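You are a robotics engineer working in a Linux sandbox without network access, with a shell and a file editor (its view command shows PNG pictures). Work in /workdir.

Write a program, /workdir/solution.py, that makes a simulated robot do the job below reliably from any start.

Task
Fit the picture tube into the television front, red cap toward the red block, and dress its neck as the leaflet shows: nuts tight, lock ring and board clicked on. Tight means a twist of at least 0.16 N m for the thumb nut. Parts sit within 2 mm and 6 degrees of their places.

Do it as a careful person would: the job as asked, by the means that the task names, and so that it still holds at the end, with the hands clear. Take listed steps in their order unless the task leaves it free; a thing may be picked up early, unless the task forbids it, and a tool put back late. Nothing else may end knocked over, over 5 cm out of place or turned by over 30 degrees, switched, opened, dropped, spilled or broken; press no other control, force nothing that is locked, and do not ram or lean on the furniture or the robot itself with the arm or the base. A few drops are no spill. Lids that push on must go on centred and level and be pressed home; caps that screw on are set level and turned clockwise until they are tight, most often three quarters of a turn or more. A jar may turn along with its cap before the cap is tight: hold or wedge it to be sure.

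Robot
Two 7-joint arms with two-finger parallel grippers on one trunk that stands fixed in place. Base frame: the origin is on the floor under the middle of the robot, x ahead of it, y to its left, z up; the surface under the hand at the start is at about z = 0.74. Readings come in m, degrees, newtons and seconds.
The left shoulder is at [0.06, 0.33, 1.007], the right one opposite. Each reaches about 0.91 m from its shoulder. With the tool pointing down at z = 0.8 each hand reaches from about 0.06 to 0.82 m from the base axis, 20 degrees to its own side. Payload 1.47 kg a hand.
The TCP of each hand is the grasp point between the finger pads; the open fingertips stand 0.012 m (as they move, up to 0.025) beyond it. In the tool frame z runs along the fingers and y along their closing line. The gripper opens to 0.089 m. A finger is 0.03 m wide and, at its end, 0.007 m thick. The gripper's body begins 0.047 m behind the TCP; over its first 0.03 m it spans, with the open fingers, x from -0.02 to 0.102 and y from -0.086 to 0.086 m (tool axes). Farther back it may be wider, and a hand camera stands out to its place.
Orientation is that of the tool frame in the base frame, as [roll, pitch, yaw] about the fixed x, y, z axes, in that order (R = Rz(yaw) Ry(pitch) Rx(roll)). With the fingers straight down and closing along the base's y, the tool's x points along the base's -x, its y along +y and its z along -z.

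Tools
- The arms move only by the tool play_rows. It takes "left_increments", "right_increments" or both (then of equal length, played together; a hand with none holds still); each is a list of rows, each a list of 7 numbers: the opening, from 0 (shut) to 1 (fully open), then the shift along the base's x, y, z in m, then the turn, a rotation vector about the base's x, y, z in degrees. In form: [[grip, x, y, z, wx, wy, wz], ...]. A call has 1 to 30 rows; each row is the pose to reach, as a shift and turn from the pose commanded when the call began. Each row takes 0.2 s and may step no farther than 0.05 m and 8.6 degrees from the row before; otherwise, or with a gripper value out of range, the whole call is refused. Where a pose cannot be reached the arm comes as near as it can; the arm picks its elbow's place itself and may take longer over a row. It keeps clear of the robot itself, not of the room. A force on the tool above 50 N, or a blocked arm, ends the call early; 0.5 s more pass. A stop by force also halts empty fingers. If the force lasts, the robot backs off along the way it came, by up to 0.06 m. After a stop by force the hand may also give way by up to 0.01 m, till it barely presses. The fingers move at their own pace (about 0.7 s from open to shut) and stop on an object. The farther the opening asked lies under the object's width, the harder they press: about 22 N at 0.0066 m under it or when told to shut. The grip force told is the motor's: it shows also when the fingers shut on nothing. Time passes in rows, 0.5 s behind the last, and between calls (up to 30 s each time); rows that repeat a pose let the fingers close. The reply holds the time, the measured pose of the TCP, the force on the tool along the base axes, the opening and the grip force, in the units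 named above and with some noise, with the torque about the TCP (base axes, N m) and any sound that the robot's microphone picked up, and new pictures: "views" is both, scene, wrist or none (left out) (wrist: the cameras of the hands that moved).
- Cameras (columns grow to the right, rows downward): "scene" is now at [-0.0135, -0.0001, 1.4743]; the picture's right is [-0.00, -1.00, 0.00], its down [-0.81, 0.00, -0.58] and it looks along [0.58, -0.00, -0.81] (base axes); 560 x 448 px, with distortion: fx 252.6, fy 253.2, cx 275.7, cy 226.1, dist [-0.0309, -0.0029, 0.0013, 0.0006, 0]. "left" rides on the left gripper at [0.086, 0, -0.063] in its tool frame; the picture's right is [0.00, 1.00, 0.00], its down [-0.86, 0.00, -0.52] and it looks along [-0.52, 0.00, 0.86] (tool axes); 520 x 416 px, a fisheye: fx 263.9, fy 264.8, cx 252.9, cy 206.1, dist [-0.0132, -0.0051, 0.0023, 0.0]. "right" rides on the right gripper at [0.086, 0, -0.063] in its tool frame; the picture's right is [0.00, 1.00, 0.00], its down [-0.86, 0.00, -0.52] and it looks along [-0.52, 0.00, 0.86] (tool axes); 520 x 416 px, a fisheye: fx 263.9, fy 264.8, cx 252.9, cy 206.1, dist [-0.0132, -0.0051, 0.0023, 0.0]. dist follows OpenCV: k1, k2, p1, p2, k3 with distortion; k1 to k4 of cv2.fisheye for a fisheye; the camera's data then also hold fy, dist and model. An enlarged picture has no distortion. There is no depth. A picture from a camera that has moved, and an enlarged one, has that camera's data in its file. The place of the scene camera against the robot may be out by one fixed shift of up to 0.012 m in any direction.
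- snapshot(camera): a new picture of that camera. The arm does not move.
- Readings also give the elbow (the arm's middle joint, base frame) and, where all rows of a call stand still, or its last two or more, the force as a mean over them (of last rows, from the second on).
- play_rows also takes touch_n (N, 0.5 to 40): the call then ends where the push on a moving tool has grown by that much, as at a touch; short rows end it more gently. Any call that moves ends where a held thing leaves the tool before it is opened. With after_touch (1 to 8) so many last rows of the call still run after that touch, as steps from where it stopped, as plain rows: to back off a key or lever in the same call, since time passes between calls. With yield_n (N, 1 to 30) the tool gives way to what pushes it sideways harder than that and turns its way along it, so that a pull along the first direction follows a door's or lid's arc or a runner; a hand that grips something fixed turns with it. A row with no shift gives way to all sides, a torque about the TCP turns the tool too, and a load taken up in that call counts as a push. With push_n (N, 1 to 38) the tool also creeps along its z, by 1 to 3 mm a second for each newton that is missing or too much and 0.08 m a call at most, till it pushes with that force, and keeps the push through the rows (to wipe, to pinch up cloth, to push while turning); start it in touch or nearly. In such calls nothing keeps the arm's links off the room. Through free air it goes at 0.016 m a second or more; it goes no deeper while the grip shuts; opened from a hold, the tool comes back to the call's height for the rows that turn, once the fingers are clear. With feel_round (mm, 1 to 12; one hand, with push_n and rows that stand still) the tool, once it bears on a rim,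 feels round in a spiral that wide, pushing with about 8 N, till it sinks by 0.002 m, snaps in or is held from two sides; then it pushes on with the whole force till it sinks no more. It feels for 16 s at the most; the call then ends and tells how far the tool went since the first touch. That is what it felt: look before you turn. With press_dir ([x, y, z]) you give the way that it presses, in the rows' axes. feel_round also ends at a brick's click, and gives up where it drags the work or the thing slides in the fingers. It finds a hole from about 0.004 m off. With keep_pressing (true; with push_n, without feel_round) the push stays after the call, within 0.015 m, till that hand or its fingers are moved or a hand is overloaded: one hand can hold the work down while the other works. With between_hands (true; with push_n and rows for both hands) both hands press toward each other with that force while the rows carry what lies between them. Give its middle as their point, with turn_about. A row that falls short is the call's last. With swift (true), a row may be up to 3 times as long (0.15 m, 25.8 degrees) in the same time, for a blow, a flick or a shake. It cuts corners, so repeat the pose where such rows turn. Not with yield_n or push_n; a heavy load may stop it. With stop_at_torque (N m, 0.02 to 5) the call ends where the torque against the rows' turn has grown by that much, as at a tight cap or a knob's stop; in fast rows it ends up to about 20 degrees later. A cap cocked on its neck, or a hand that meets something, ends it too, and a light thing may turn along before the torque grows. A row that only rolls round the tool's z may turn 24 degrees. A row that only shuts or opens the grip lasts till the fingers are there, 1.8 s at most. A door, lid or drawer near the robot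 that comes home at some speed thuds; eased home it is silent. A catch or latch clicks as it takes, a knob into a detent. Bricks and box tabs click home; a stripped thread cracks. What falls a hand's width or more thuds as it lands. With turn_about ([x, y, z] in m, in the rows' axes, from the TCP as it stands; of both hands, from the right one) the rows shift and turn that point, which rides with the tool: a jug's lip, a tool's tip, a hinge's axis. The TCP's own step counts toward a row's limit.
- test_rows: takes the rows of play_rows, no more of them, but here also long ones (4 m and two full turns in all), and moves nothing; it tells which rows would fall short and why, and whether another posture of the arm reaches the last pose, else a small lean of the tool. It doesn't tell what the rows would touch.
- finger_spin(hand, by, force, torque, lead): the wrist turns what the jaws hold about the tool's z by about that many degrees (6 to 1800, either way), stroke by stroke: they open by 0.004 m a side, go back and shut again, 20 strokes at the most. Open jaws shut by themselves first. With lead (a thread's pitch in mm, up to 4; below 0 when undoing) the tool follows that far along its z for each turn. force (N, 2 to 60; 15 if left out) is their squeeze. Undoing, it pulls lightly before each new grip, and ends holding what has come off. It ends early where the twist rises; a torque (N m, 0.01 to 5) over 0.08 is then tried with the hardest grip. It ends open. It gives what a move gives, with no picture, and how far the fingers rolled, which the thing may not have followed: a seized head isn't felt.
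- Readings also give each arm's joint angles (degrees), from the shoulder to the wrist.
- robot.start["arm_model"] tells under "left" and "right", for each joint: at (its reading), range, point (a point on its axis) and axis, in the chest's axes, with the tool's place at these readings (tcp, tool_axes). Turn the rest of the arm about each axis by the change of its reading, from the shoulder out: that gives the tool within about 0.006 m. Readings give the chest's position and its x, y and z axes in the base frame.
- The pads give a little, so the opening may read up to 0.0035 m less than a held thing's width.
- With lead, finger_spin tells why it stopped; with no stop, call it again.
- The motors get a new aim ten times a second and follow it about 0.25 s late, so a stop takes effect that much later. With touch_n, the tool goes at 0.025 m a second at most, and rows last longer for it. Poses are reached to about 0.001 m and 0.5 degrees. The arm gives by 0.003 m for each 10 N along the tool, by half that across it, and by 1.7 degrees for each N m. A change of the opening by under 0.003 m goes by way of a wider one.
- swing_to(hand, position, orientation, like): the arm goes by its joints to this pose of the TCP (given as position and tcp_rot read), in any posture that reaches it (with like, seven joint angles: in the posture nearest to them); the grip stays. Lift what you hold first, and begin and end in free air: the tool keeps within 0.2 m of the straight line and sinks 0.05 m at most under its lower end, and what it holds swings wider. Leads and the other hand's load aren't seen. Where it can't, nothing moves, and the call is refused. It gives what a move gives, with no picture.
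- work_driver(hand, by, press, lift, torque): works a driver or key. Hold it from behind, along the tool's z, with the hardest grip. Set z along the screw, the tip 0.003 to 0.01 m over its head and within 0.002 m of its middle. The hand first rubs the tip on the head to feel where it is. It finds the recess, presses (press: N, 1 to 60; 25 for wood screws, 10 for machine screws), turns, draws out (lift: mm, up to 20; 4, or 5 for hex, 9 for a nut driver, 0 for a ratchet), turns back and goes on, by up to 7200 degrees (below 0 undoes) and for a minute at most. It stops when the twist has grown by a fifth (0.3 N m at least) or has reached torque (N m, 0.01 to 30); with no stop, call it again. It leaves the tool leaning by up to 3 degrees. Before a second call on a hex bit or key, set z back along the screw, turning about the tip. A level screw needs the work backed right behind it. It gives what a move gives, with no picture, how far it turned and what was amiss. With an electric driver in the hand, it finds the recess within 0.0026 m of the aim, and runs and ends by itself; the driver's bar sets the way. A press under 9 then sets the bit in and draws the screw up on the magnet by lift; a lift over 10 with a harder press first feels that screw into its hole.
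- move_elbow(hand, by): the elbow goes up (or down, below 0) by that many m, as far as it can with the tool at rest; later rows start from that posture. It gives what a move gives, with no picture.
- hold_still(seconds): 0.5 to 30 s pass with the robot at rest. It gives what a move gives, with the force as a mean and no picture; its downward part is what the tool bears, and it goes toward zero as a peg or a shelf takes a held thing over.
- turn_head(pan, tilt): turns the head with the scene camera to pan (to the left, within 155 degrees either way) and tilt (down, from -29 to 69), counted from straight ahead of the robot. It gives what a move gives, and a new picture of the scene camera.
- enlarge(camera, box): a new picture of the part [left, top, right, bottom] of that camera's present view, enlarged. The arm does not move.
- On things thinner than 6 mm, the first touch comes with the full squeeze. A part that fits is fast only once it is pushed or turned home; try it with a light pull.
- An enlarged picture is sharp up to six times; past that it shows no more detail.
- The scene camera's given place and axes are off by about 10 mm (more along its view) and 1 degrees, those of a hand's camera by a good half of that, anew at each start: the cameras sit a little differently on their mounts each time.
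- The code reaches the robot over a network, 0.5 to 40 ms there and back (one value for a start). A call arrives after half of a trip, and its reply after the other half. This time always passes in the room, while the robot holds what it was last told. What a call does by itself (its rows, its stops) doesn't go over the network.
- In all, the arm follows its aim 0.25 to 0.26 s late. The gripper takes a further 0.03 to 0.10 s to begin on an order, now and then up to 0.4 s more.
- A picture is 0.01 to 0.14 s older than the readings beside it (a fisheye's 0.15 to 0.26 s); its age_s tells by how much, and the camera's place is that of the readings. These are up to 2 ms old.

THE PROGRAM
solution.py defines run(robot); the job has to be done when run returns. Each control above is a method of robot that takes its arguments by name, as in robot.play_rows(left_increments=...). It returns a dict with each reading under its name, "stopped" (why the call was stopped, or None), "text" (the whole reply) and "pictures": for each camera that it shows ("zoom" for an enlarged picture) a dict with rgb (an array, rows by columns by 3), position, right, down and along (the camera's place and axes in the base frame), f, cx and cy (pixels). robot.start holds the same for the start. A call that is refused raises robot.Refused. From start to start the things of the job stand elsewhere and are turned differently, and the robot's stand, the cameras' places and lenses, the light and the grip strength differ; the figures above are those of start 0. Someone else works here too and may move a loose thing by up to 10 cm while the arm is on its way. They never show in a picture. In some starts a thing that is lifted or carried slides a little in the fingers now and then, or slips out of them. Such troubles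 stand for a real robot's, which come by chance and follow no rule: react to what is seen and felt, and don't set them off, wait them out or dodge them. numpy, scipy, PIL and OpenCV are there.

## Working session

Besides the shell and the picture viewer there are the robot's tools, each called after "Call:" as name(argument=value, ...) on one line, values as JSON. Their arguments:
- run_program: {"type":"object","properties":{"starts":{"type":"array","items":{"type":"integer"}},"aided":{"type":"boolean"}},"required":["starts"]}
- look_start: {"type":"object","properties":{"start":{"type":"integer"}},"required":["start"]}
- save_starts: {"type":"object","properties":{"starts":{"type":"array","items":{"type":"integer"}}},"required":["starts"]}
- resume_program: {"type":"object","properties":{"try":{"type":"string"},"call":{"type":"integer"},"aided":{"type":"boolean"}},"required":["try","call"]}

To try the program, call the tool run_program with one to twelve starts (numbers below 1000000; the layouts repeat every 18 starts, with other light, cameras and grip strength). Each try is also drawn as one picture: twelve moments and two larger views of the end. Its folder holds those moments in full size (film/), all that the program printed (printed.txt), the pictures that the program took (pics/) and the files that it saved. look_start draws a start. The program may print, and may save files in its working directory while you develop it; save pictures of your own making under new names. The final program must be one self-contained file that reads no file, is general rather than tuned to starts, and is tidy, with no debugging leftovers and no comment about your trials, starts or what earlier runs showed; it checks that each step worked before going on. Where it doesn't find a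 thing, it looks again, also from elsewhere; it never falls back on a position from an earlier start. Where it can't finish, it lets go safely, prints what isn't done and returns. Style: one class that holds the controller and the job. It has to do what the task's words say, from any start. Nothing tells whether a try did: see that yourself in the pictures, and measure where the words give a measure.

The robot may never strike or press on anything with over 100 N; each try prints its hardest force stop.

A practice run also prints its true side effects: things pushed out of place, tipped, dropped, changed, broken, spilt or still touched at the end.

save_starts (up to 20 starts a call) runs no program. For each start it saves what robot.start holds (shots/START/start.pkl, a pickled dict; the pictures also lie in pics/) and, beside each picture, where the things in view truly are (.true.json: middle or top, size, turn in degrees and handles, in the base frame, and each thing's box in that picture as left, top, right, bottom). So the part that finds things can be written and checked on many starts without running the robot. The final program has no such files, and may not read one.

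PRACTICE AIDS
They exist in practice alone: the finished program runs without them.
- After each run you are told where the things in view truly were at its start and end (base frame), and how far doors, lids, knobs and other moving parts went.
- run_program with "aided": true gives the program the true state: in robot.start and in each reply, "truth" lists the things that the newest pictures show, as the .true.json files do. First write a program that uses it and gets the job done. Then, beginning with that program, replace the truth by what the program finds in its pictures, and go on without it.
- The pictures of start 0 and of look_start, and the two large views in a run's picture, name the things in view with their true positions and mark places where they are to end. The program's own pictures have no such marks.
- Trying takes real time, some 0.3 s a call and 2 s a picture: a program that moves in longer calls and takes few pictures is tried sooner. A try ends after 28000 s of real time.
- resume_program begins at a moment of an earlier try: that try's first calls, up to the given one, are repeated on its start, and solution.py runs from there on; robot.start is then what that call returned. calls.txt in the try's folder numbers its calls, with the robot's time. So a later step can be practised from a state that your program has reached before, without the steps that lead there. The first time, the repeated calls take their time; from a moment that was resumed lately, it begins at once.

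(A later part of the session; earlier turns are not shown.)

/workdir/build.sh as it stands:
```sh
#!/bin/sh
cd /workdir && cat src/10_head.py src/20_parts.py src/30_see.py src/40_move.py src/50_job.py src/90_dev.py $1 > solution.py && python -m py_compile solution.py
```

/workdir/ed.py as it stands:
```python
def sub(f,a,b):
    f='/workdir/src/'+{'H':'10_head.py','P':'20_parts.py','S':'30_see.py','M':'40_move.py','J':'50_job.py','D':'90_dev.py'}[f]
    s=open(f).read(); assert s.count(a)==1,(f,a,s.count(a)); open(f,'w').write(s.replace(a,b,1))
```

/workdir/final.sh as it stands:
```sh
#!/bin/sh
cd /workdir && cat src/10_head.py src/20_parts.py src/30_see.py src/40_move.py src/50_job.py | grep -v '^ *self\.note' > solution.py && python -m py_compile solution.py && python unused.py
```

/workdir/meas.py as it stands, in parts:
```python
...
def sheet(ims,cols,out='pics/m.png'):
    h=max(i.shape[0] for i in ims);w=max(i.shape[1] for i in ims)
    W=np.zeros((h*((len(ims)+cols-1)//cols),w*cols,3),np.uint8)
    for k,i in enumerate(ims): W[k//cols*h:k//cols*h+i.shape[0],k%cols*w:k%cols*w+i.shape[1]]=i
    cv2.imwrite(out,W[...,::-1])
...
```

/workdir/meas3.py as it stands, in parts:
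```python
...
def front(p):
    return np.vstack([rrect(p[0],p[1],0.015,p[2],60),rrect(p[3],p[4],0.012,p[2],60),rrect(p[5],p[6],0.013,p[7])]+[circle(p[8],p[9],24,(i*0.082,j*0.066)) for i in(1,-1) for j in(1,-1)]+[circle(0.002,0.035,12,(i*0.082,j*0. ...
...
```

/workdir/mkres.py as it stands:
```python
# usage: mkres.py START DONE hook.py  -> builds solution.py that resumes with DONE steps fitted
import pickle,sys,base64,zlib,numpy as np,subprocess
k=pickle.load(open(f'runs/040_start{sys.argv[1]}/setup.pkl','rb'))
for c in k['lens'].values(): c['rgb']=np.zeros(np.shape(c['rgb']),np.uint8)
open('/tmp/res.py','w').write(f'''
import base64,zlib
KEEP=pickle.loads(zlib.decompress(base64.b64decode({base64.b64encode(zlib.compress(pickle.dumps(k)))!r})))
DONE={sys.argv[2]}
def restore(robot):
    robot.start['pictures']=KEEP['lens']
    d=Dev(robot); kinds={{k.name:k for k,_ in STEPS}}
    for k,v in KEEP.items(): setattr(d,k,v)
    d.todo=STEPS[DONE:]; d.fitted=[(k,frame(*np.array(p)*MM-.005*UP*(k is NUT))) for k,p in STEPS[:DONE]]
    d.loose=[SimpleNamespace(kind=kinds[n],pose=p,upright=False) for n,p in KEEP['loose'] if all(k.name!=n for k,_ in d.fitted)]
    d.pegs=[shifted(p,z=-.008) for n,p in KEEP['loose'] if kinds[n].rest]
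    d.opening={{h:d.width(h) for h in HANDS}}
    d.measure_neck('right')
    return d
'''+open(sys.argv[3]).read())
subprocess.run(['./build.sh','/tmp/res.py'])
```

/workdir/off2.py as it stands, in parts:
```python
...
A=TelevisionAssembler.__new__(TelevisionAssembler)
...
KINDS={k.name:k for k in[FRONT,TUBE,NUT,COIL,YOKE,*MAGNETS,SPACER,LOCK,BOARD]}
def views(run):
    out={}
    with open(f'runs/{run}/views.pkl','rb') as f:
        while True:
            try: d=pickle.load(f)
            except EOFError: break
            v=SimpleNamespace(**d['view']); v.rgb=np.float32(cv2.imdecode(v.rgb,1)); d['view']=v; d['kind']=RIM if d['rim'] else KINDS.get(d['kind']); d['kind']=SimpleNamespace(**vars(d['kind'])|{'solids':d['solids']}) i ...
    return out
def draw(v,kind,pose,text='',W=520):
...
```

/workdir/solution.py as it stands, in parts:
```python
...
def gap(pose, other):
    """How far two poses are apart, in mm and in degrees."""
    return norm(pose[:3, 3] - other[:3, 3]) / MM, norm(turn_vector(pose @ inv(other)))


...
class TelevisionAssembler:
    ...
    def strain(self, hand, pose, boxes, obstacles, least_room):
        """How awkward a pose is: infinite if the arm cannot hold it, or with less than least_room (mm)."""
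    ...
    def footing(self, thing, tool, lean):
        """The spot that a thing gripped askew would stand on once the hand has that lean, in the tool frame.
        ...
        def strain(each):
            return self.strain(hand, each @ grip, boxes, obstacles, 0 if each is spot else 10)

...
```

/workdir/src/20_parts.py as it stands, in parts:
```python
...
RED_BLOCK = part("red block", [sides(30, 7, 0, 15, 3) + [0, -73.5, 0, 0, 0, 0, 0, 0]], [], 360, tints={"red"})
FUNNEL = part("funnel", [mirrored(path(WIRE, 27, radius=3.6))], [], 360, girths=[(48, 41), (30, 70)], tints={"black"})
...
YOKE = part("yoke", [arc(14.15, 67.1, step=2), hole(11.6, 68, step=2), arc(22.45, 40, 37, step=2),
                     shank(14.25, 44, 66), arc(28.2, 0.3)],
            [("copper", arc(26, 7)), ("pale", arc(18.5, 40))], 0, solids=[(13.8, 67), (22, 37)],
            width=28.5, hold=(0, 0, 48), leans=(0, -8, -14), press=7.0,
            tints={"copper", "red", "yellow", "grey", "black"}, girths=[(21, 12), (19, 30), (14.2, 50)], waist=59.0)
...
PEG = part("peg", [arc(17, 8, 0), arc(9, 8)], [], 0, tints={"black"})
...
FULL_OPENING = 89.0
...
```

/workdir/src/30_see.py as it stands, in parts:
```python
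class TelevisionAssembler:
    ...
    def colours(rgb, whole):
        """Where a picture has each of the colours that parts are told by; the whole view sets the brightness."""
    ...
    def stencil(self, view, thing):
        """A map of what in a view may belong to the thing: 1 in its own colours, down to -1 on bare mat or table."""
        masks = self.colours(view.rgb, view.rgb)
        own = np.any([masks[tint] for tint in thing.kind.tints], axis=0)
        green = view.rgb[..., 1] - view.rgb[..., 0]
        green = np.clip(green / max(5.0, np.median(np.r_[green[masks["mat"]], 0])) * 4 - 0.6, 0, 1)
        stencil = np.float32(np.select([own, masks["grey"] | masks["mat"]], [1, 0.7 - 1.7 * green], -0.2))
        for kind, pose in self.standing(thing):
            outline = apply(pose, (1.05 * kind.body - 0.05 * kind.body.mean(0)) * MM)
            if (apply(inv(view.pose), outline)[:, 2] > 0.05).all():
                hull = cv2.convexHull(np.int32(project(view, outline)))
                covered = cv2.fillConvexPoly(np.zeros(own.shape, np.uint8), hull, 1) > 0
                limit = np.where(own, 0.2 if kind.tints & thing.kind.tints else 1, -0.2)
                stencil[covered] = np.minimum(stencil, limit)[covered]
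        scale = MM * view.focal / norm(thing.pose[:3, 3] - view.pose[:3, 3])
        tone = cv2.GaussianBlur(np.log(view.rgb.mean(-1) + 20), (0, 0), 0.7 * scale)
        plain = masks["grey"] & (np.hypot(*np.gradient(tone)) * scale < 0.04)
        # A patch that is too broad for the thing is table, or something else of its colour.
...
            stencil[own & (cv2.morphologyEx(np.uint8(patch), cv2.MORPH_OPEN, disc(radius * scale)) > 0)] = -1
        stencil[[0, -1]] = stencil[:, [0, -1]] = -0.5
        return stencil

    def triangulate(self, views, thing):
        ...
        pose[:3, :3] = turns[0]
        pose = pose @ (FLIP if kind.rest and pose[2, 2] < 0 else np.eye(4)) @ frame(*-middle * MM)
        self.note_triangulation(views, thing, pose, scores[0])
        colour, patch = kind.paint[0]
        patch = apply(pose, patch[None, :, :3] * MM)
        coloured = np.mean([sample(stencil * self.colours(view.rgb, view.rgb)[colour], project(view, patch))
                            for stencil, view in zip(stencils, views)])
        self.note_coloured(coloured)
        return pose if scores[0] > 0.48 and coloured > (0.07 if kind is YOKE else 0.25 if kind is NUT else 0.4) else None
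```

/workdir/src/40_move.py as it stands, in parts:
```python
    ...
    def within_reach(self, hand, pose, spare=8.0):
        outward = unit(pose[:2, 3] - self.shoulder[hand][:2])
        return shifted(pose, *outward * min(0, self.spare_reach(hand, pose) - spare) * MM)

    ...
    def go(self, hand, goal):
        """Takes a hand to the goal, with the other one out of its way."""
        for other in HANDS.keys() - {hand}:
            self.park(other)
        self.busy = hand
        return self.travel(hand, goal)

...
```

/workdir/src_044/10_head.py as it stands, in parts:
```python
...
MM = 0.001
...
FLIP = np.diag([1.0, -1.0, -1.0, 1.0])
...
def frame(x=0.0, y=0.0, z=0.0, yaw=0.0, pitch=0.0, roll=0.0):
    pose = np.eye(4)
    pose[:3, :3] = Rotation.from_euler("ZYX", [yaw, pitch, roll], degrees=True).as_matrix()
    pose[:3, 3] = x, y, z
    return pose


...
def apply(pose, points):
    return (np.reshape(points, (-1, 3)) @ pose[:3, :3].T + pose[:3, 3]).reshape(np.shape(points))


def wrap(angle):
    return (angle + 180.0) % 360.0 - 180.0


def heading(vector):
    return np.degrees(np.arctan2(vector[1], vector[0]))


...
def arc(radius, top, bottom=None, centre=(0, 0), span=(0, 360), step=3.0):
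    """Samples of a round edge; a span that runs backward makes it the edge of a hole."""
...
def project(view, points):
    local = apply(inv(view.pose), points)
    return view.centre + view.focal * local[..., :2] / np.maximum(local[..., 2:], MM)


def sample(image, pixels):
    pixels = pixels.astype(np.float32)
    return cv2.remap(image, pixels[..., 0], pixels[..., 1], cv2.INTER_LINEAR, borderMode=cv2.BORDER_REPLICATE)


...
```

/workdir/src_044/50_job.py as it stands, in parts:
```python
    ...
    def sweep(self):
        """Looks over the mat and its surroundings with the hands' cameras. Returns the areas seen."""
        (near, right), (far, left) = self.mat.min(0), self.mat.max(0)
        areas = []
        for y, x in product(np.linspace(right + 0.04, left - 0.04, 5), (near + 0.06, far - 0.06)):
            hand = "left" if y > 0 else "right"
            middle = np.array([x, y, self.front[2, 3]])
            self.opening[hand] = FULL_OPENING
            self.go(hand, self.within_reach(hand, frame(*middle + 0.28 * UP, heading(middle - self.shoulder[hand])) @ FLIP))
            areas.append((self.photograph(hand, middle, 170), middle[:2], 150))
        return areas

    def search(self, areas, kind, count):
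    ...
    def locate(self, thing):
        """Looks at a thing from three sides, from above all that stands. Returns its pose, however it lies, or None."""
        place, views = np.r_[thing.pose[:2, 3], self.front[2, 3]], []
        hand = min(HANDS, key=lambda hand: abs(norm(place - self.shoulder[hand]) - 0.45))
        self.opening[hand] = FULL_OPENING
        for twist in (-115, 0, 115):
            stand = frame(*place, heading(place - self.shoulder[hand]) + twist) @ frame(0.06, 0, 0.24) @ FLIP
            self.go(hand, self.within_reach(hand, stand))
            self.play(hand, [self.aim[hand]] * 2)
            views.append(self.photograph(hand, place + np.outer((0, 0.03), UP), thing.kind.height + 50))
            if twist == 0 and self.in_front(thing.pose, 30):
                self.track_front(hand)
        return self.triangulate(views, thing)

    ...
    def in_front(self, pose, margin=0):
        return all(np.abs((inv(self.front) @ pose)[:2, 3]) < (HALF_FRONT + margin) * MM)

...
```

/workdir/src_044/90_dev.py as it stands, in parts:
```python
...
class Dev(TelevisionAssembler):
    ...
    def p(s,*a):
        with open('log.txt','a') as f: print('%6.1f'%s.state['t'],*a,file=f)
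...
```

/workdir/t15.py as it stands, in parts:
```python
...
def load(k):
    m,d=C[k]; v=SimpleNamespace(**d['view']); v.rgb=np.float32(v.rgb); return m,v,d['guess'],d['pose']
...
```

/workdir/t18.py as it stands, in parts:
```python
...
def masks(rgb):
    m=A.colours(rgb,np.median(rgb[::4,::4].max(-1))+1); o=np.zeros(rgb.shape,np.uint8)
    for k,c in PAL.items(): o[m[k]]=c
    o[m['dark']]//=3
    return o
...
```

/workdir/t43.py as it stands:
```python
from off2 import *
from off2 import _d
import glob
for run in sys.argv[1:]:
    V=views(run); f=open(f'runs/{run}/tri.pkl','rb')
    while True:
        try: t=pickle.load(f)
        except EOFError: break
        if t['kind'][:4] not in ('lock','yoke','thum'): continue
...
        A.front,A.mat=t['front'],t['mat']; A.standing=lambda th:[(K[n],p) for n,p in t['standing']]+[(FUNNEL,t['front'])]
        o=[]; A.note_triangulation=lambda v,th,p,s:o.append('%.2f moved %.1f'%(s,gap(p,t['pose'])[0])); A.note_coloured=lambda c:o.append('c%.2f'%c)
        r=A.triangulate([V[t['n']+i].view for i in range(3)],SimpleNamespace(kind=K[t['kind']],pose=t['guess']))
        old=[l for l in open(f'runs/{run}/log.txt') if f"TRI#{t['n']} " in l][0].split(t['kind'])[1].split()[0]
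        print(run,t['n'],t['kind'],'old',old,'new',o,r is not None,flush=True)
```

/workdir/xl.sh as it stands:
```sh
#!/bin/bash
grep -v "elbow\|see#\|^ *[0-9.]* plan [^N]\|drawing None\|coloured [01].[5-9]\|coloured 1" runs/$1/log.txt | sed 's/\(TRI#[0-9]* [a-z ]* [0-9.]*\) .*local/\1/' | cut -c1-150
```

```bash
cd /workdir && cat > e.py <<'EOF'
from ed import sub
sub('S','''        return masks | {"dark": dark, "black": dark & (np.hypot(red, blue) < 0.25), "pale": (bright > 0.6) & masks["grey"]}''',
'''        black = (dark & masks["grey"] | (bright < 0.3)) & (blue < 0.15)
        return masks | {"dark": dark, "black": black, "pale": (bright > 0.6) & masks["grey"]}''')
EOF
python e.py; (python t43.py 029_start81 031_start14 032_start106 034_start134 > /tmp/a.txt 2>&1 &) ; python t43.py 044_start140; python t41.py; cat /tmp/a.txt
```

```text
044_start140 46 lock ring old 0.19 new ['0.98 moved 1.0', 'c1.00'] True
044_start140 50 lock ring old 0.13 new ['0.28 moved 20.8', 'c0.12'] False
044_start140 54 lock ring old 0.20 new ['0.98 moved 0.9', 'c1.00'] True
044_start140 57 lock ring old 0.95 new ['0.72 moved 33.3', 'c0.00'] False
044_start140 60 lock ring old 0.98 new ['0.72 moved 24.9', 'c0.00'] False
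044_start140 63 lock ring old 0.93 new ['0.72 moved 24.6', 'c0.00'] False
{'television front': 444, 'picture tube': 557, 'thumb nut': 20, 'coil': 178, 'yoke': 206, 'purple ring': 56, 'red ring': 56, 'blue ring': 56, 'spacer': 52, 'lock ring': 56, 'board': 93} 1865
rim near nut left c35.8 97.5 -31.1 29.5 y40.0 t30.0 room -3.7 ov 2.0 6.0s|left c13.3 97.2 -37.0 43.1 y-0.0 t34.0 room 4.3 ov 0.0 1.2s
rim middle left c14.9 86.4 -8.0 31.1 y-0.0 t3.0 room 0.5 ov 3.0 1.9s|right c13.1 87.4 -1.3 38.3 y90.0 t34.0 room 5.6 ov 0.0 0.7s
flat near nut None 1.0s|right c16.4 84.0 -33.1 30.2 y90.0 t22.0 room 0.8 ov 0.0 0.3s
flat mid left c13.2 84.5 -6.0 25.8 y-0.0 t3.0 room 2.1 ov 0.4 1.3s|right c14.2 84.0 -5.1 30.2 y90.0 t22.0 room 2.6 ov 0.0 0.3s
flat mid right c11.9 -83.5 -6.0 24.6 y180.0 t0.0 room 0.2 ov 1.3 1.3s|left c14.2 -84.0 -5.1 30.2 y90.0 t22.0 room 2.6 ov 0.0 0.1s
spacer nut None 1.0s|left c17.7 89.1 37.6 28.8 y90.0 t29.4 room 0.4 ov 0.0 0.4s
spacer mid left c8.1 84.5 10.0 27.4 y-0.0 t3.0 room 2.2 ov 0.4 1.3s|left c14.1 85.1 3.5 30.3 y90.0 t35.3 room 3.1 ov 0.0 0.4s
lock nut None 2.3s|left c16.5 93.1 32.1 39.3 y90.0 t38.8 room 1.5 ov 0.0 0.4s
lock mid left c4.9 82.8 10.0 27.6 y-0.0 t3.0 room 3.8 ov 5.5 2.2s|right c13.0 89.1 9.2 39.7 y90.0 t24.1 room 7.5 ov 0.0 0.4s
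y rim nut None 2.3s|left c16.4 49.2 76.6 35.5 y-0.0 t24.1 room 1.2 ov 0.0 0.4s
y rim mid left c12.9 15.0 68.9 26.4 y90.0 t8.0 room 1.1 ov 5.4 1.7s|left c13.8 14.2 73.6 35.5 y-0.0 t24.1 room 4.5 ov 0.0 0.4s
y rim mid2 left c18.0 15.0 69.2 32.9 y90.0 t8.0 room 0.8 ov 3.0 1.5s|left c14.5 14.2 75.5 37.5 y-0.0 t24.1 room 3.3 ov 0.0 0.4s
-y rim nut None 2.5s|right c14.0 47.0 -78.2 43.1 y90.0 t34.0 room 2.8 ov 0.0 0.7s
block left c10.1 7.5 -80.3 38.6 y60.0 t0.0 room -0.4 ov 1.0 2.5s|right c16.4 10.0 -82.7 43.1 y90.0 t34.0 room 0.6 ov 0.0 0.8s
y band left c13.6 15.0 69.0 34.5 y90.0 t8.0 room 0.7 ov 3.0 1.8s|left c13.8 14.6 77.0 40.3 y-0.0 t29.4 room 5.8 ov 0.0 0.4s
y band nut left c33.0 51.3 70.8 39.0 y30.0 t3.0 room 0.3 ov 1.0 2.4s|left c14.8 42.1 77.0 40.9 y-0.0 t38.8 room 3.1 ov 0.0 0.4s
funnel left c10.2 55.5 5.0 66.8 y0.0 t15.0 room -0.3 ov 3.0 7.5s|None 0.0s
round nut left c3.9 82.0 66.0 44.6 y30.0 t0.0 room -4.5 ov 3.0 2.0s|None 0.4s
nut None 2.4s|None 0.0s
nut left c8.7 90.3 -0.0 31.9 y0.0 t30.0 room 3.1 ov 6.4 0.3s|None 0.0s
029_start81 73 lock ring old 0.90 new ['0.90 moved 0.4', 'c1.00'] True
031_start14 24 thumb nut old 0.95 new ['0.95 moved 7.2', 'c0.58'] True
031_start14 27 thumb nut old 0.92 new ['0.92 moved 0.6', 'c0.58'] True
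031_start14 30 thumb nut old 0.95 new ['0.94 moved 1.9', 'c1.00'] True
031_start14 39 yoke old -0.43 new ['-0.26 moved 77.2', 'c0.00'] False
031_start14 42 yoke old 0.99 new ['0.99 moved 2.7', 'c0.17'] True
031_start14 45 yoke old 0.99 new ['0.99 moved 0.4', 'c0.14'] True
031_start14 94 lock ring old 0.93 new ['0.93 moved 0.4', 'c1.00'] True
032_start106 85 lock ring old 0.68 new ['0.68 moved 0.6', 'c0.00'] False
034_start134 47 yoke old 0.99 new ['0.99 moved 1.3', 'c0.23'] True
034_start134 50 yoke old 1.00 new ['1.00 moved 0.3', 'c0.20'] True
```

```bash
cd /workdir && sed -i 's/^SEED=.*/SEED=5; HEIGHT=150; PLAN=[(MAGNETS[1],3),(LOCK,2)]/' x12.py && python mkres.py 140 10 x12.py && (mkdir -p /tmp/old && cd /tmp/old && rm -rf src && cp -r /workdir/src_044 src && ln -sfn /workdir/runs runs && cp /workdir/off2.py /workdir/meas.py /workdir/vis.py /workdir/devlib.py . && sed "s/,'funnel':FUNNEL//; s/+\[(FUNNEL,t\['front'\])\]//" /workdir/t43.py > t43.py && python t43.py 031_start14 034_start132 029_start86 > /tmp/a.txt 2>&1 &)
```

```text
(no output)
```

Call:
resume_program(try="039_start140", call=483, aided=true)

```text
start 140: the program ran to its end; ended at 2014 s after 455 calls; force stops 0; side effects: none; picture: runs/045_start140/film.png
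truly, at the start (base frame, m): television front middle [0.51, 0.075, 0.764], turned -90.0 degrees; picture tube middle [0.53, 0.335, 0.839], turned -90.0 degrees; degaussing coil middle [0.609, -0.364, 0.754], turned 157.0 degrees; deflection yoke middle [0.644, -0.212, 0.781], turned 96.0 degrees; purple magnet ring middle [0.385, -0.18, 0.756], turned 0.0 degrees; purple magnet ring middle [0.46, -0.25, 0.756], turned 0.0 degrees; red magnet ring middle [0.46, -0.11, 0.756], turned 0.0 degrees; red magnet ring middle [0.385, -0.25, 0.756], turned 0.0 degrees; blue magnet ring middle [0.46, -0.32, 0.756], turned 0.0 degrees; blue magnet ring middle [0.385, -0.11, 0.756], turned 0.0 degrees; spacer ring middle [0.46, -0.18, 0.756], turned -90.0 degrees; thumb nut middle [0.384, 0.425, 0.757], turned -90.0 degrees; thumb nut middle [0.371, 0.344, 0.757], turned 0.0 degrees; thumb nut middle [0.385, 0.305, 0.757], turned -90.0 degrees; thumb nut middle [0.385, 0.234, 0.757], turned -33.0 degrees; lock ring middle [0.385, -0.32, 0.753], turned -90.0 degrees
truly, at the end (base frame, m): television front middle [0.51, 0.073, 0.764], turned -91.0 degrees; picture tube middle [0.509, 0.074, 0.843], turned -91.0 degrees; degaussing coil middle [0.511, 0.075, 0.789], turned -91.0 degrees; deflection yoke middle [0.509, 0.074, 0.859], turned 101.0 degrees; purple magnet ring middle [0.509, 0.074, 0.866], turned 89.0 degrees; red magnet ring middle [0.443, 0.116, 0.759], turned 98.0 degrees; red magnet ring middle [0.508, 0.074, 0.872], turned 89.0 degrees; blue magnet ring middle [0.46, -0.32, 0.756], turned 0.0 degrees; blue magnet ring middle [0.385, -0.11, 0.756], turned 0.0 degrees; spacer ring middle [0.46, -0.18, 0.756], turned -90.0 degrees; thumb nut middle [0.443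, -0.008, 0.783], turned 170.0 degrees; thumb nut middle [0.445, 0.156, 0.783], turned -33.0 degrees; thumb nut middle [0.575, -0.01, 0.783], turned -131.0 degrees; thumb nut middle [0.577, 0.154, 0.783], turned -67.0 degrees; lock ring middle [0.532, -0.087, 0.753], turned 142.0 degrees; neck board middle [0.489, 0.475, 0.76], turned -90.0 degrees
```

```bash
cd /workdir; cat /tmp/a.txt; ./xl.sh 045_start140
```

```text
031_start14 24 thumb nut old 0.95 new ['0.95 moved 7.2', 'c0.58'] True
031_start14 27 thumb nut old 0.92 new ['0.92 moved 0.6', 'c0.58'] True
031_start14 30 thumb nut old 0.95 new ['0.94 moved 1.9', 'c1.00'] True
031_start14 39 yoke old -0.43 new ['-0.26 moved 77.2', 'c0.00'] False
031_start14 42 yoke old 0.99 new ['0.99 moved 2.7', 'c0.17'] True
031_start14 45 yoke old 0.99 new ['0.99 moved 0.5', 'c0.17'] True
031_start14 94 lock ring old 0.93 new ['0.93 moved 0.6', 'c1.00'] True
034_start132 42 yoke old 0.99 new ['0.99 moved 7.3', 'c0.30'] True
029_start86 40 yoke old 1.00 new ['0.99 moved 6.2', 'c0.29'] True
1006.6 neck [[-0.62, -1.15, 0.0], [-1.09, -1.08, 0.0]]
1013.3   search red ring 1.19 475 -18 | 0.83 441 77 | 0.71 463 -330 | 0.71 385 -114 | 0.68 463 -186 | 0.57 437 120
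1031.9   TRI#4 red ring 0.81 (90.97 -36.60 11.20 y-71.5 t21.7) slant 22 low 3.6
1031.9   righting ('left', 'cost 35.9', '99.9 -28.6 29.5 y40.0 t30.0', 'tw -11', 'open 58.5', 'end 30') 4.1s
1031.9   drawing ('left', 'cost 13.3', '97.2 -36.6 43.1 y0.0 t34.0', 'tw -50') 0.9s
1061.4   short 0.1 overlap 0.0
1094.6   TRI#8 red ring 0.96 (108.05 -36.07 12.33 y107.4 t38.1) slant 38 low -0.3
1094.6   righting ('right', 'cost 14.4', '119.2 -36.1 31.3 y180.0 t30.0', 'tw 55', 'open 62.4', 'end 8') 1.6s
1111.4   short 0.3 overlap 1.0
1118.5   set_down w 53.8
1122.3   !! right n15  at 526.1 -84.2 869.1 y51.5 t7.1 err [-7.3 -0.1 72.5] F [0.0, -0.1, 0.4] M [0.02, 0.04, 0.02] w 0.4 J -111 -29 134 104 20 63 -37
1125.0   set down at 472.6 -34.2 758.9 y16.5 t38.1 tw 24 tilt 7 [-111.2, -29.3, 133.6, 103.6, 19.7, 63.4, -36.6]
1131.7   search red ring 1.72 498 -105 | 0.83 441 77 | 0.71 463 -330 | 0.71 385 -114 | 0.68 463 -186 | 0.61 456 -111
1152.4 ##### GOT red ring 146 s
1157.7 DROP red ring [60. 49.]
1158.6   !! right n1  at 558.1 12.3 920.6 y89.9 t0.0 err [-0.5 -0.6  0. ] F [0.9, 0.5, -0.8] M [0.02, -0.03, -0.01] w 56.7 J -123 -31 151 86 16 67 -65
1166.7   search red ring 1.36 588 5 | 0.83 441 77 | 0.71 463 -330 | 0.71 385 -114 | 0.68 463 -186 | 0.58 604 42
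1186.9   TRI#13 red ring 0.86 (67.91 45.90 43.98 y162.2 t7.1) slant 7 low 41.4
1186.9 plan NONE red ring 555.1 4.9 790.6 y71.3 t0.0
1223.4   TRI#17 red ring 0.97 (67.89 45.90 43.80 y-18.2 t8.1) slant 8 low 40.9
1223.4 plan NONE red ring 555.1 4.8 790.4 y-109.2 t0.0
1257.8   TRI#21 red ring 0.97 (68.08 46.28 44.36 y-17.6 t8.6) slant 9 low 41.3
1257.8   righting ('left', 'cost 7.8', '61.4 43.7 66.3 y20.0 t3.0', 'tw -38', 'open 47.0', 'end 10') 3.0s
1278.2   short 0.0 overlap 3.0
1285.2   set_down w 40.4
1296.4   set down at 556.6 -87.0 746.6 y0.0 t0.0 tw 41 tilt 10 [38.2, 51.8, -0.1, 65.2, 6.9, 71.2, 35.6]
1321.0   TRI#24 red ring 0.96 (158.58 49.52 1.49 y-125.1 t1.9) slant 2 low 0.7
1342.8 ##### GOT red ring 183 s
1351.8 DROP red ring [-42. -71.]
1361.6   search red ring 1.09 443 118 | 0.87 441 78 | 0.71 463 -330 | 0.71 385 -114 | 0.68 463 -186 | 0.55 437 28
1380.6   TRI#29 red ring 0.35 (-43.17 -67.98 11.37 y-169.6 t27.8) slant 28 low 1.8
1380.6     coloured 0.42
1387.5   search red ring 0.86 443 118 | 0.83 441 78 | 0.72 385 -114 | 0.71 463 -330 | 0.68 463 -186 | 0.54 437 30
1408.1   TRI#33 red ring 0.34 (-42.74 -68.58 11.26 y8.5 t25.3) slant 25 low 2.5
1408.1     coloured 0.44
1450.7   search red ring 0.84 444 117 | 0.83 460 -320 | 0.82 443 75 | 0.72 384 -110 | 0.72 459 -320 | 0.71 460 -180
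1472.5   TRI#37 red ring 0.34 (-42.94 -68.19 11.62 y-167.6 t27.4) slant 27 low 2.2
1472.5     coloured 0.43
1479.2   search red ring 0.83 441 78 | 0.71 463 -330 | 0.71 385 -114 | 0.68 463 -186 | 0.55 437 28 | 0.53 626 55
1498.5   TRI#41 red ring 0.32 (-41.53 -69.17 15.64 y39.4 t88.9) slant 89 low -5.6
1498.5     coloured 0.43
1505.4   search red ring 0.72 385 -114 | 0.71 463 -330 | 0.68 463 -186 | 0.58 441 78 | 0.54 437 30 | 0.53 626 55
1541.5   TRI#45 red ring -0.15 384.8 -110.5 759.2 y-178.1 t74.5 local (185.87 -122.30 12.56 y-87.1 t74.5) slant 75 low -7.1
1541.5     coloured 0.00
1581.2   search red ring 0.82 460 -320 | 0.72 459 -320 | 0.72 460 -180 | 0.69 459 -180 | 0.57 443 116 | 0.56 441 75
1595.4 ##### FAILED red ring enough
1611.2 ##### GOT lock ring 16 s
1617.0 DROP lock ring [-18. -73.]
1618.0   !! right n1  at 437.8 92.0 920.3 y71.1 t0.4 err [-0.1 -0.4 -0.3] F [0.2, -1.3, 0.6] M [0.0, -0.03, -0.01] w 53.7 J -106 -24 149 97 14 63 -32 
1626.2   search lock ring 1.24 448 93 | 0.92 641 93 | 0.92 749 620 | 0.90 558 32 | 0.84 380 -256 | 0.84 561 126
1644.6   TRI#52 lock ring 0.78 (-17.22 -73.86 18.07 y-63.2 t15.1) slant 15 low 13.2
1644.6   righting ('right', 'cost 6.6', '-16.9 -76.0 44.5 y-100.0 t3.0', 'tw 121', 'open 44.7', 'end 17') 2.5s
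1644.6   drawing ('left', 'cost 11.8', '-9.7 -79.6 54.9 y0.0 t35.3', 'tw -57') 0.8s
1672.9   short 0.4 overlap 3.0
1680.0   set_down w 37.6
1692.8   set down at 355.4 89.2 746.6 y60.0 t0.0 tw 5 tilt 17 [-86.0, -44.9, 129.7, 93.6, 30.9, 75.5, -24.8]
1720.7   TRI#55 lock ring 1.00 (-14.57 -154.12 0.38 y62.7 t1.2) slant 1 low -0.0
1737.8 ##### GOT lock ring 118 s
1741.5 DROP lock ring [98. 24.]
1742.4   !! left n1  at 532.4 -25.1 920.6 y-11.7 t0.3 err [-0.6 -0.1  0. ] F [0.2, 0.2, 1.0] M [-0.01, 0.02, 0.02] w 53.4 J 20 27 21 90 -10 65 32 thud
1750.5   search lock ring 1.00 530 -8 | 0.90 641 93 | 0.90 749 620 | 0.89 558 32 | 0.83 456 -256 | 0.83 455 -114
1768.7   TRI#60 lock ring 0.99 (84.79 21.56 15.29 y-126.0 t64.7) slant 115 low -7.2
1768.7   righting ('right', 'cost 29.2', '90.3 21.3 31.1 y170.0 t30.0', 'tw 46', 'open 44.7', 'end -55') 2.4s
1768.7   drawing ('left', 'cost 13.3', '90.3 17.3 42.2 y90.0 t38.8', 'tw 36') 0.4s
1796.2   short 1.6 overlap 0.0
1826.7   TRI#64 lock ring 0.93 (80.74 15.97 16.41 y-71.6 t1.8) slant 178 low 2.9
1826.7   righting ('left', 'cost 25.4', '87.5 14.8 31.2 y-10.0 t30.0', 'tw -64', 'open 43.5', 'end -62') 0.8s
1826.7   drawing ('left', 'cost 18.2', '87.6 9.5 40.5 y90.0 t35.3', 'tw 36') 0.4s
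1852.2   short -0.6 overlap 0.0
1883.8   TRI#68 lock ring 0.93 (82.82 -0.03 16.21 y18.4 t2.7) slant 177 low 2.5
1883.8   righting ('left', 'cost 23.0', '87.4 -0.2 31.2 y-0.0 t30.0', 'tw -53', 'open 43.8', 'end -62') 0.7s
1908.0   short 0.5 overlap 2.4
1915.0   set_down w 35.2
1930.5   set down at 531.4 -86.4 746.6 y30.0 t0.0 tw 74 tilt 62 [88.6, 53.0, -36.3, 92.2, -42.9, 54.7, 123.4]
1955.3   TRI#71 lock ring 0.94 (155.44 29.37 18.44 y-144.3 t89.5) slant 91 low -0.4
1955.3   righting ('left', 'cost 5.0', '165.5 12.0 31.8 y-60.0 t30.0', 'tw -108', 'open 47.6', 'end -61') 0.3s
1981.7   short 0.1 overlap 5.0
1988.9   set_down w 35.1
2006.4   set down at 530.9 -87.1 746.6 y30.0 t0.0 tw 73 tilt 61 [94.5, 57.2, -46.3, 93.4, -31.3, 48.9, 116.1]
2006.4 ##### FAILED lock ring enough
```

```bash
cd /workdir && python off2.py 390 045_start140:29-31,33-35,41-43; python t43.py 034_start132 029_start86; cat runs/*/log.txt | grep -A1 "TRI#[0-9]* \(red\|blue\|purple\|spacer\)" | grep -v "^--" | paste - - | awk '{for(i=1;i<=NF;i++) if($i ~ /^-?[01]\.[0-9][0-9]$/){s=$i;break}; print s,$NF,$3}' | sort -n | awk '$1<0.7' | tr '\n' ';'
```

```text
034_start132 42 yoke old 0.99 new ['0.99 moved 6.3', 'c0.10'] True
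029_start86 40 yoke old 1.00 new ['0.99 moved 6.2', 'c0.29'] True
-0.32 -82 blue;-0.17 -95] purple;-0.16 -169 purple;-0.15 0.00 red;-0.15 0.00 red;-0.10 -220 purple;-0.07 -21] purple;-0.07 -82 blue;-0.06 169 red;-0.06 202 blue;-0.04 0.10 red;-0.01 -12] purple;0.06 233 purple;0.09 -98] purple;0.32 0.43 red;0.34 0.43 red;0.34 0.44 red;0.35 0.42 red;0.59 -220 purple;0.59 0.69 red;0.59 2.2s purple;0.60 0.68 red;0.60 2.1s red;0.61 1.5s blue;0.62 0.78 red;0.64 233 purple;0.66 0.00 spacer;0.66 0.1s purple;0.69 0.2s purple;
```

View /workdir/pics/m.png

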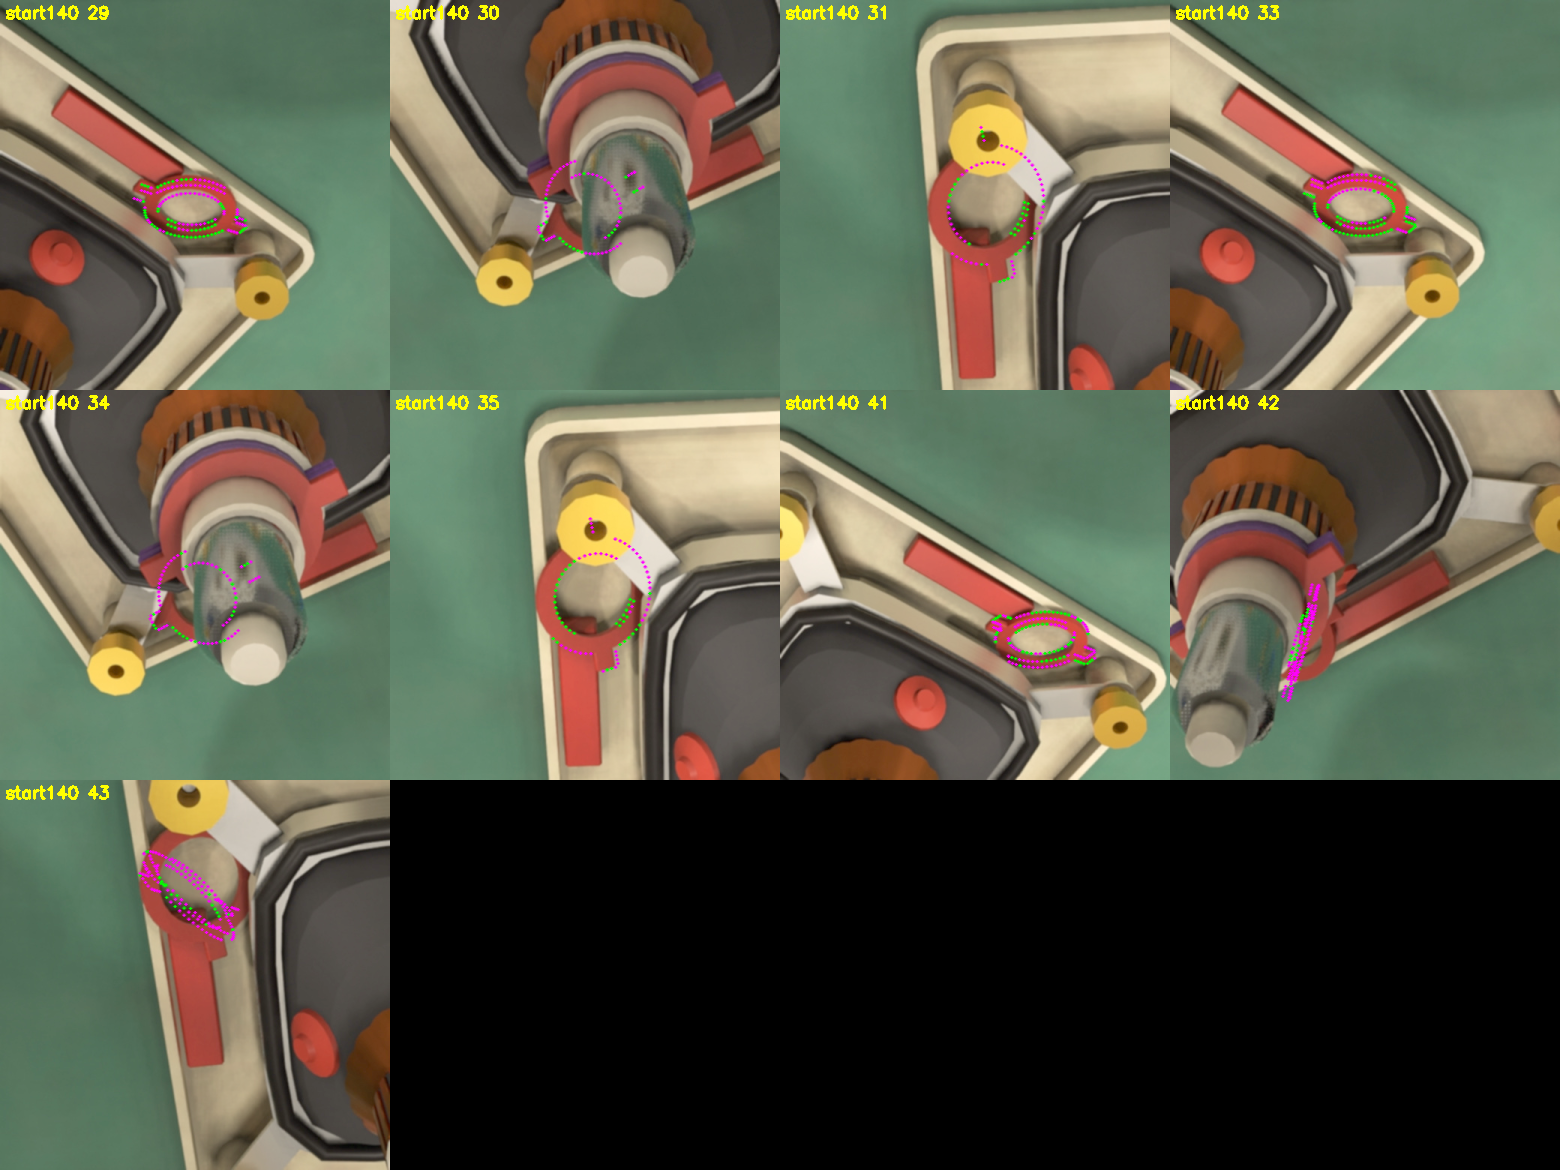

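```bash
cd /workdir && cat > e.py <<'EOF'
from ed import sub
sub('S','''        for patch, radius in ((plain, 13), (own & ~masks["pale"], min(thing.kind.radius, thing.kind.height) + 4)):
''','''        telling = own & ~masks["grey"] if thing.kind is YOKE else own
        for patch, radius in ((plain, 13), (telling, min(thing.kind.radius, thing.kind.height) + 4)):
''')
sub('S','scores[0] > 0.48 and','scores[0] > 0.42 and')
sub('J','''        self.opening[hand] = FULL_OPENING
        for twist in (-115, 0, 115):
            stand = frame(*place, heading(place - self.shoulder[hand]) + twist) @ frame(0.06, 0, 0.24) @ FLIP
            self.go(hand, self.within_reach(hand, stand))
''','''        by_front = self.in_front(thing.pose, 30)
        self.opening[hand] = FULL_OPENING
        for yaw in heading(place - self.shoulder[hand]) + np.array([-115, 0, 115]):
            # The neck would hide the thing from a camera that stands right behind it.
            off_neck = wrap(yaw - heading(self.front[:3, 3] - place))
            yaw += np.copysign(max(0, 36 - abs(off_neck)), off_neck) * by_front
            self.go(hand, self.within_reach(hand, frame(*place, yaw) @ frame(0.06, 0, 0.24) @ FLIP))
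''')
sub('J','if twist == 0 and self.in_front(thing.pose, 30):','if by_front and len(views) == 2:')
EOF
python e.py; python t43.py 034_start132 044_start140; grep -n "set_down w 53.8" -B2 -A6 runs/045_start140/log.txt | cut -c1-330; ./final.sh; awk 'length>124{print FILENAME": "FNR": "length}' src/[1-5]*
```

```text
034_start132 42 yoke old 0.99 new ['0.99 moved 3.9', 'c0.13'] True
044_start140 46 lock ring old 0.19 new ['0.98 moved 1.0', 'c1.00'] True
044_start140 50 lock ring old 0.13 new ['0.30 moved 22.4', 'c0.16'] False
044_start140 54 lock ring old 0.20 new ['0.98 moved 0.9', 'c1.00'] True
044_start140 57 lock ring old 0.95 new ['0.72 moved 33.3', 'c0.00'] False
044_start140 60 lock ring old 0.98 new ['0.72 moved 24.9', 'c0.00'] False
044_start140 63 lock ring old 0.93 new ['0.72 moved 24.6', 'c0.00'] False
17-1094.6   drawing None 0.0s
18-1111.4   short 0.3 overlap 1.0
19:1118.5   set_down w 53.8
20-1122.3   !! right n15  at 526.1 -84.2 869.1 y51.5 t7.1 err [-7.3 -0.1 72.5] F [0.0, -0.1, 0.4] M [0.02, 0.04, 0.02] w 0.4 J -111 -29 134 104 20 63 -37 thud stopped in row 8 (right hand): the held thing left the tool; the commanded pose is now the measured one stopped in row 8 (right hand): the held thing left the tool; the co
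21-1125.0   set down at 472.6 -34.2 758.9 y16.5 t38.1 tw 24 tilt 7 [-111.2, -29.3, 133.6, 103.6, 19.7, 63.4, -36.6]
22-1131.7   search red ring 1.72 498 -105 | 0.83 441 77 | 0.71 463 -330 | 0.71 385 -114 | 0.68 463 -186 | 0.61 456 -111
23-1131.7 plan red ring right cost 5.11 tw -43>47 lean 0  0.0s
24-1134.1   elbow right [-139   60  141  130  -33  101   11] > [-174   44  156  133  -16   88  -11] 
25-1140.1   see#11 red ring sc 1.67 kept (7.02 3.12 0.00 y-2.2 t0.0) 0.40 free (-3.74 -0.19 -7.42 y0.4 t0.1) 0.97 FREE @ 501.9 -102.5 747.2 y-17.7 t0.1
1572 lines, longest 133
src/40_move.py: 202: 127
src/40_move.py: 280: 128
src/40_move.py: 296: 130
src/40_move.py: 305: 133
src/50_job.py: 66: 127
src/50_job.py: 322: 125
```

```bash
cd /workdir && grep -h -A1 "TRI#[0-9]* yoke" runs/03[24]_*/log.txt | cut -c1-170; cat > t47.py <<'EOF'
from off2 import *
ims=[]
K=KINDS|{'peg':PEG,'red block':RED_BLOCK,'funnel':FUNNEL}
for run in ['034_start132','031_start14','031_start9','034_start134','032_start110','034_start130','030_start98']:
    V=views(run); f=open(f'runs/{run}/tri.pkl','rb')
    while True:
        try: t=pickle.load(f)
        except EOFError: break
        if t['kind']!='yoke': continue
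        A.front,A.mat=t['front'],t['mat']; A.standing=lambda th:[(K[n],p) for n,p in t['standing']]+[(FUNNEL,t['front'])]
        th=SimpleNamespace(kind=YOKE,pose=t['guess']); o=[]
        for i in range(3):
            v=V[t['n']+i].view; s=A.stencil(v,th); m=A.colours(v.rgb,v.rgb)
            o.append([sample(s*c,project(v,apply(t['pose'],p[None,:,:3]*MM))).mean() for c in (m['copper'],m['copper']|m['red']) for p in (arc(26,7),arc(18,7),arc(14,12))])
            if run=='034_start132': ims+=[draw(v,YOKE,t['pose'],'',390),cv2.resize(np.uint8(np.dstack([m['copper']*255,s*100+100,m['red']*255])),(390,390))]
        print(run,t['n'],np.mean(o,0))
sheet(ims,4)
EOF
python t47.py
```

```text
 705.2   TRI#43 yoke 0.99 576.6 -101.1 746.8 y105.1 t0.9 slant 1 low -0.2
 705.2     coloured 0.25
--
 764.4   TRI#43 yoke 1.00 560.0 -58.0 747.3 y110.3 t1.8 slant 2 low -0.0
 764.4     coloured 0.29
--
 706.9   TRI#42 yoke 0.99 301.8 -55.6 743.6 y-98.7 t8.4 slant 8 low -7.1
 706.9     coloured 0.16
--
 737.2   TRI#47 yoke 0.99 529.2 -311.3 744.5 y-13.4 t10.2 slant 10 low -6.9
 737.2     coloured 0.26
--
 781.1   TRI#50 yoke 1.00 534.4 -244.8 746.6 y-48.8 t0.4 slant 0 low -0.0
 781.1     coloured 0.25
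034_start132 42 [0.13 0.23 0.1  0.13 0.23 0.11]
031_start14 39 [0. 0. 0. 0. 0. 0.]
031_start14 42 [0.17 0.24 0.38 0.17 0.24 0.38]
031_start14 45 [0.16 0.   0.   0.16 0.   0.  ]
031_start9 41 [0. 0. 0. 0. 0. 0.]
031_start9 44 [0. 0. 0. 0. 0. 0.]
031_start9 47 [0. 0. 0. 0. 0. 0.]
031_start9 50 [0. 0. 0. 0. 0. 0.]
031_start9 53 [0. 0. 0. 0. 0. 0.]
031_start9 56 [0. 0. 0. 0. 0. 0.]
031_start9 59 [0.21 0.12 0.   0.21 0.12 0.  ]
034_start134 47 [0.25 0.13 0.02 0.25 0.13 0.02]
034_start134 50 [0.2 0.  0.  0.2 0.  0. ]
032_start110 43 [0.25 0.03 0.   0.25 0.03 0.  ]
034_start130 43 [0.27 0.05 0.   0.27 0.05 0.  ]
030_start98 38 [0.05 0.04 0.   0.05 0.04 0.  ]
030_start98 41 [0.1  0.02 0.   0.1  0.02 0.  ]
030_start98 44 [0.11 0.04 0.   0.11 0.04 0.  ]
030_start98 47 [0.09 0.05 0.   0.09 0.05 0.  ]
030_start98 50 [0.01 0.   0.   0.01 0.   0.  ]
030_start98 53 [0.1  0.09 0.   0.1  0.09 0.  ]
030_start98 56 [0.12 0.11 0.   0.12 0.11 0.  ]
030_start98 59 [0.04 0.02 0.   0.04 0.02 0.  ]
030_start98 62 [0.56 0.79 0.76 0.56 0.84 0.78]
030_start98 65 [0.52 0.8  0.66 0.52 0.86 0.67]
030_start98 68 [0.52 0.84 0.72 0.52 0.89 0.72]
030_start98 71 [0.5  0.85 0.66 0.5  0.91 0.68]
```

View /workdir/pics/m.png

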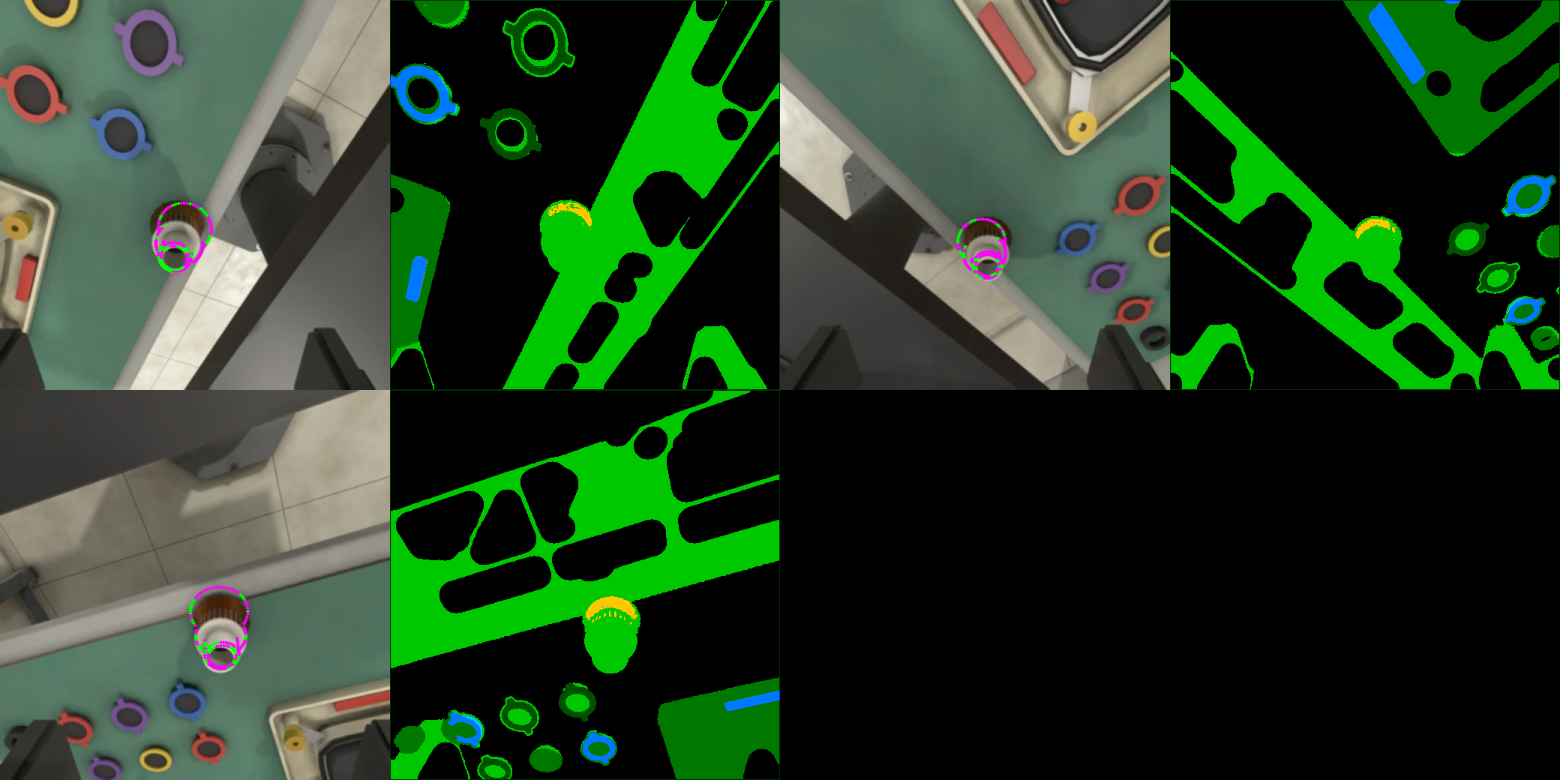

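```bash
cd /workdir && cat > e.py <<'EOF'
from ed import sub
sub('S','(0.07 if kind is YOKE','(0.04 if kind is YOKE')
sub('M','''        places = np.array(list(product(*(np.arange(low, high, 0.025) for low, high in zip(self.mat.min(0), self.mat.max(0))))))
        for place in sorted(places, key''','''        grid = [np.arange(low, high, 0.025) for low, high in zip(self.mat.min(0), self.mat.max(0))]
        for place in sorted(np.array(list(product(*grid))), key''')
sub('M','''                    total = cost + self.strain(hand, tool, boxes, obstacles, least_room) + self.footing(thing, tool, end)[1] / 4
''','''                    fall = self.footing(thing, tool, end)[1]
                    total = cost + fall / 4 + self.strain(hand, tool, boxes, obstacles, least_room)
''')
sub('M','''        draws = [(-outward[along], min(45, abs(place[along]) + 5), place[2] + kind.height / 2 - 3.5)] * int(abs(place[along]) > 3)
        draws += [(outward[across], to_rim[across] + 16, 15.2)] * int(place[2] - kind.height / 2 > 8)
        moves = []
''','''        draws, moves = [], []
        if abs(place[along]) > 3:
            draws.append((-outward[along], min(45, abs(place[along]) + 5), place[2] + kind.height / 2 - 3.5))
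        if place[2] - kind.height / 2 > 8:
            draws.append((outward[across], to_rim[across] + 16, 15.2))
''')
sub('M','''            cost += 10 + abs(roll) / 20 + abs(aside) / 10 + sum(5 for other in tried if other[:2, 2] @ pull[:2] < -0.3 * length * MM)
''','''            repeats = sum(other[:2, 2] @ corner[:2, 0] < -0.3 for other in tried)
            cost += 10 + abs(roll) / 20 + abs(aside) / 10 + 5 * repeats
''')
sub('J','''            if score > (0.55 if kind.tints else 0.8) and all(gap(pose, thing.pose)[0] > 1.5 * kind.radius for thing in things):
''','''            distinct = all(gap(pose, thing.pose)[0] > 1.5 * kind.radius for thing in things)
            if distinct and score > (0.55 if kind.tints else 0.8):
''')
sub('J','"""Goes along the fingers to the pose of a move, till they touch. Returns where they came from, and how far short."""','"""Goes along the fingers to a move\'s pose, till they touch. Returns where they began, and how far short they are."""')
EOF
python e.py; ./final.sh; cp solution.py /tmp/final_046.py; rm -rf src_046; cp -r src src_046; ./build.sh
```

```text
1577 lines, longest 125
```

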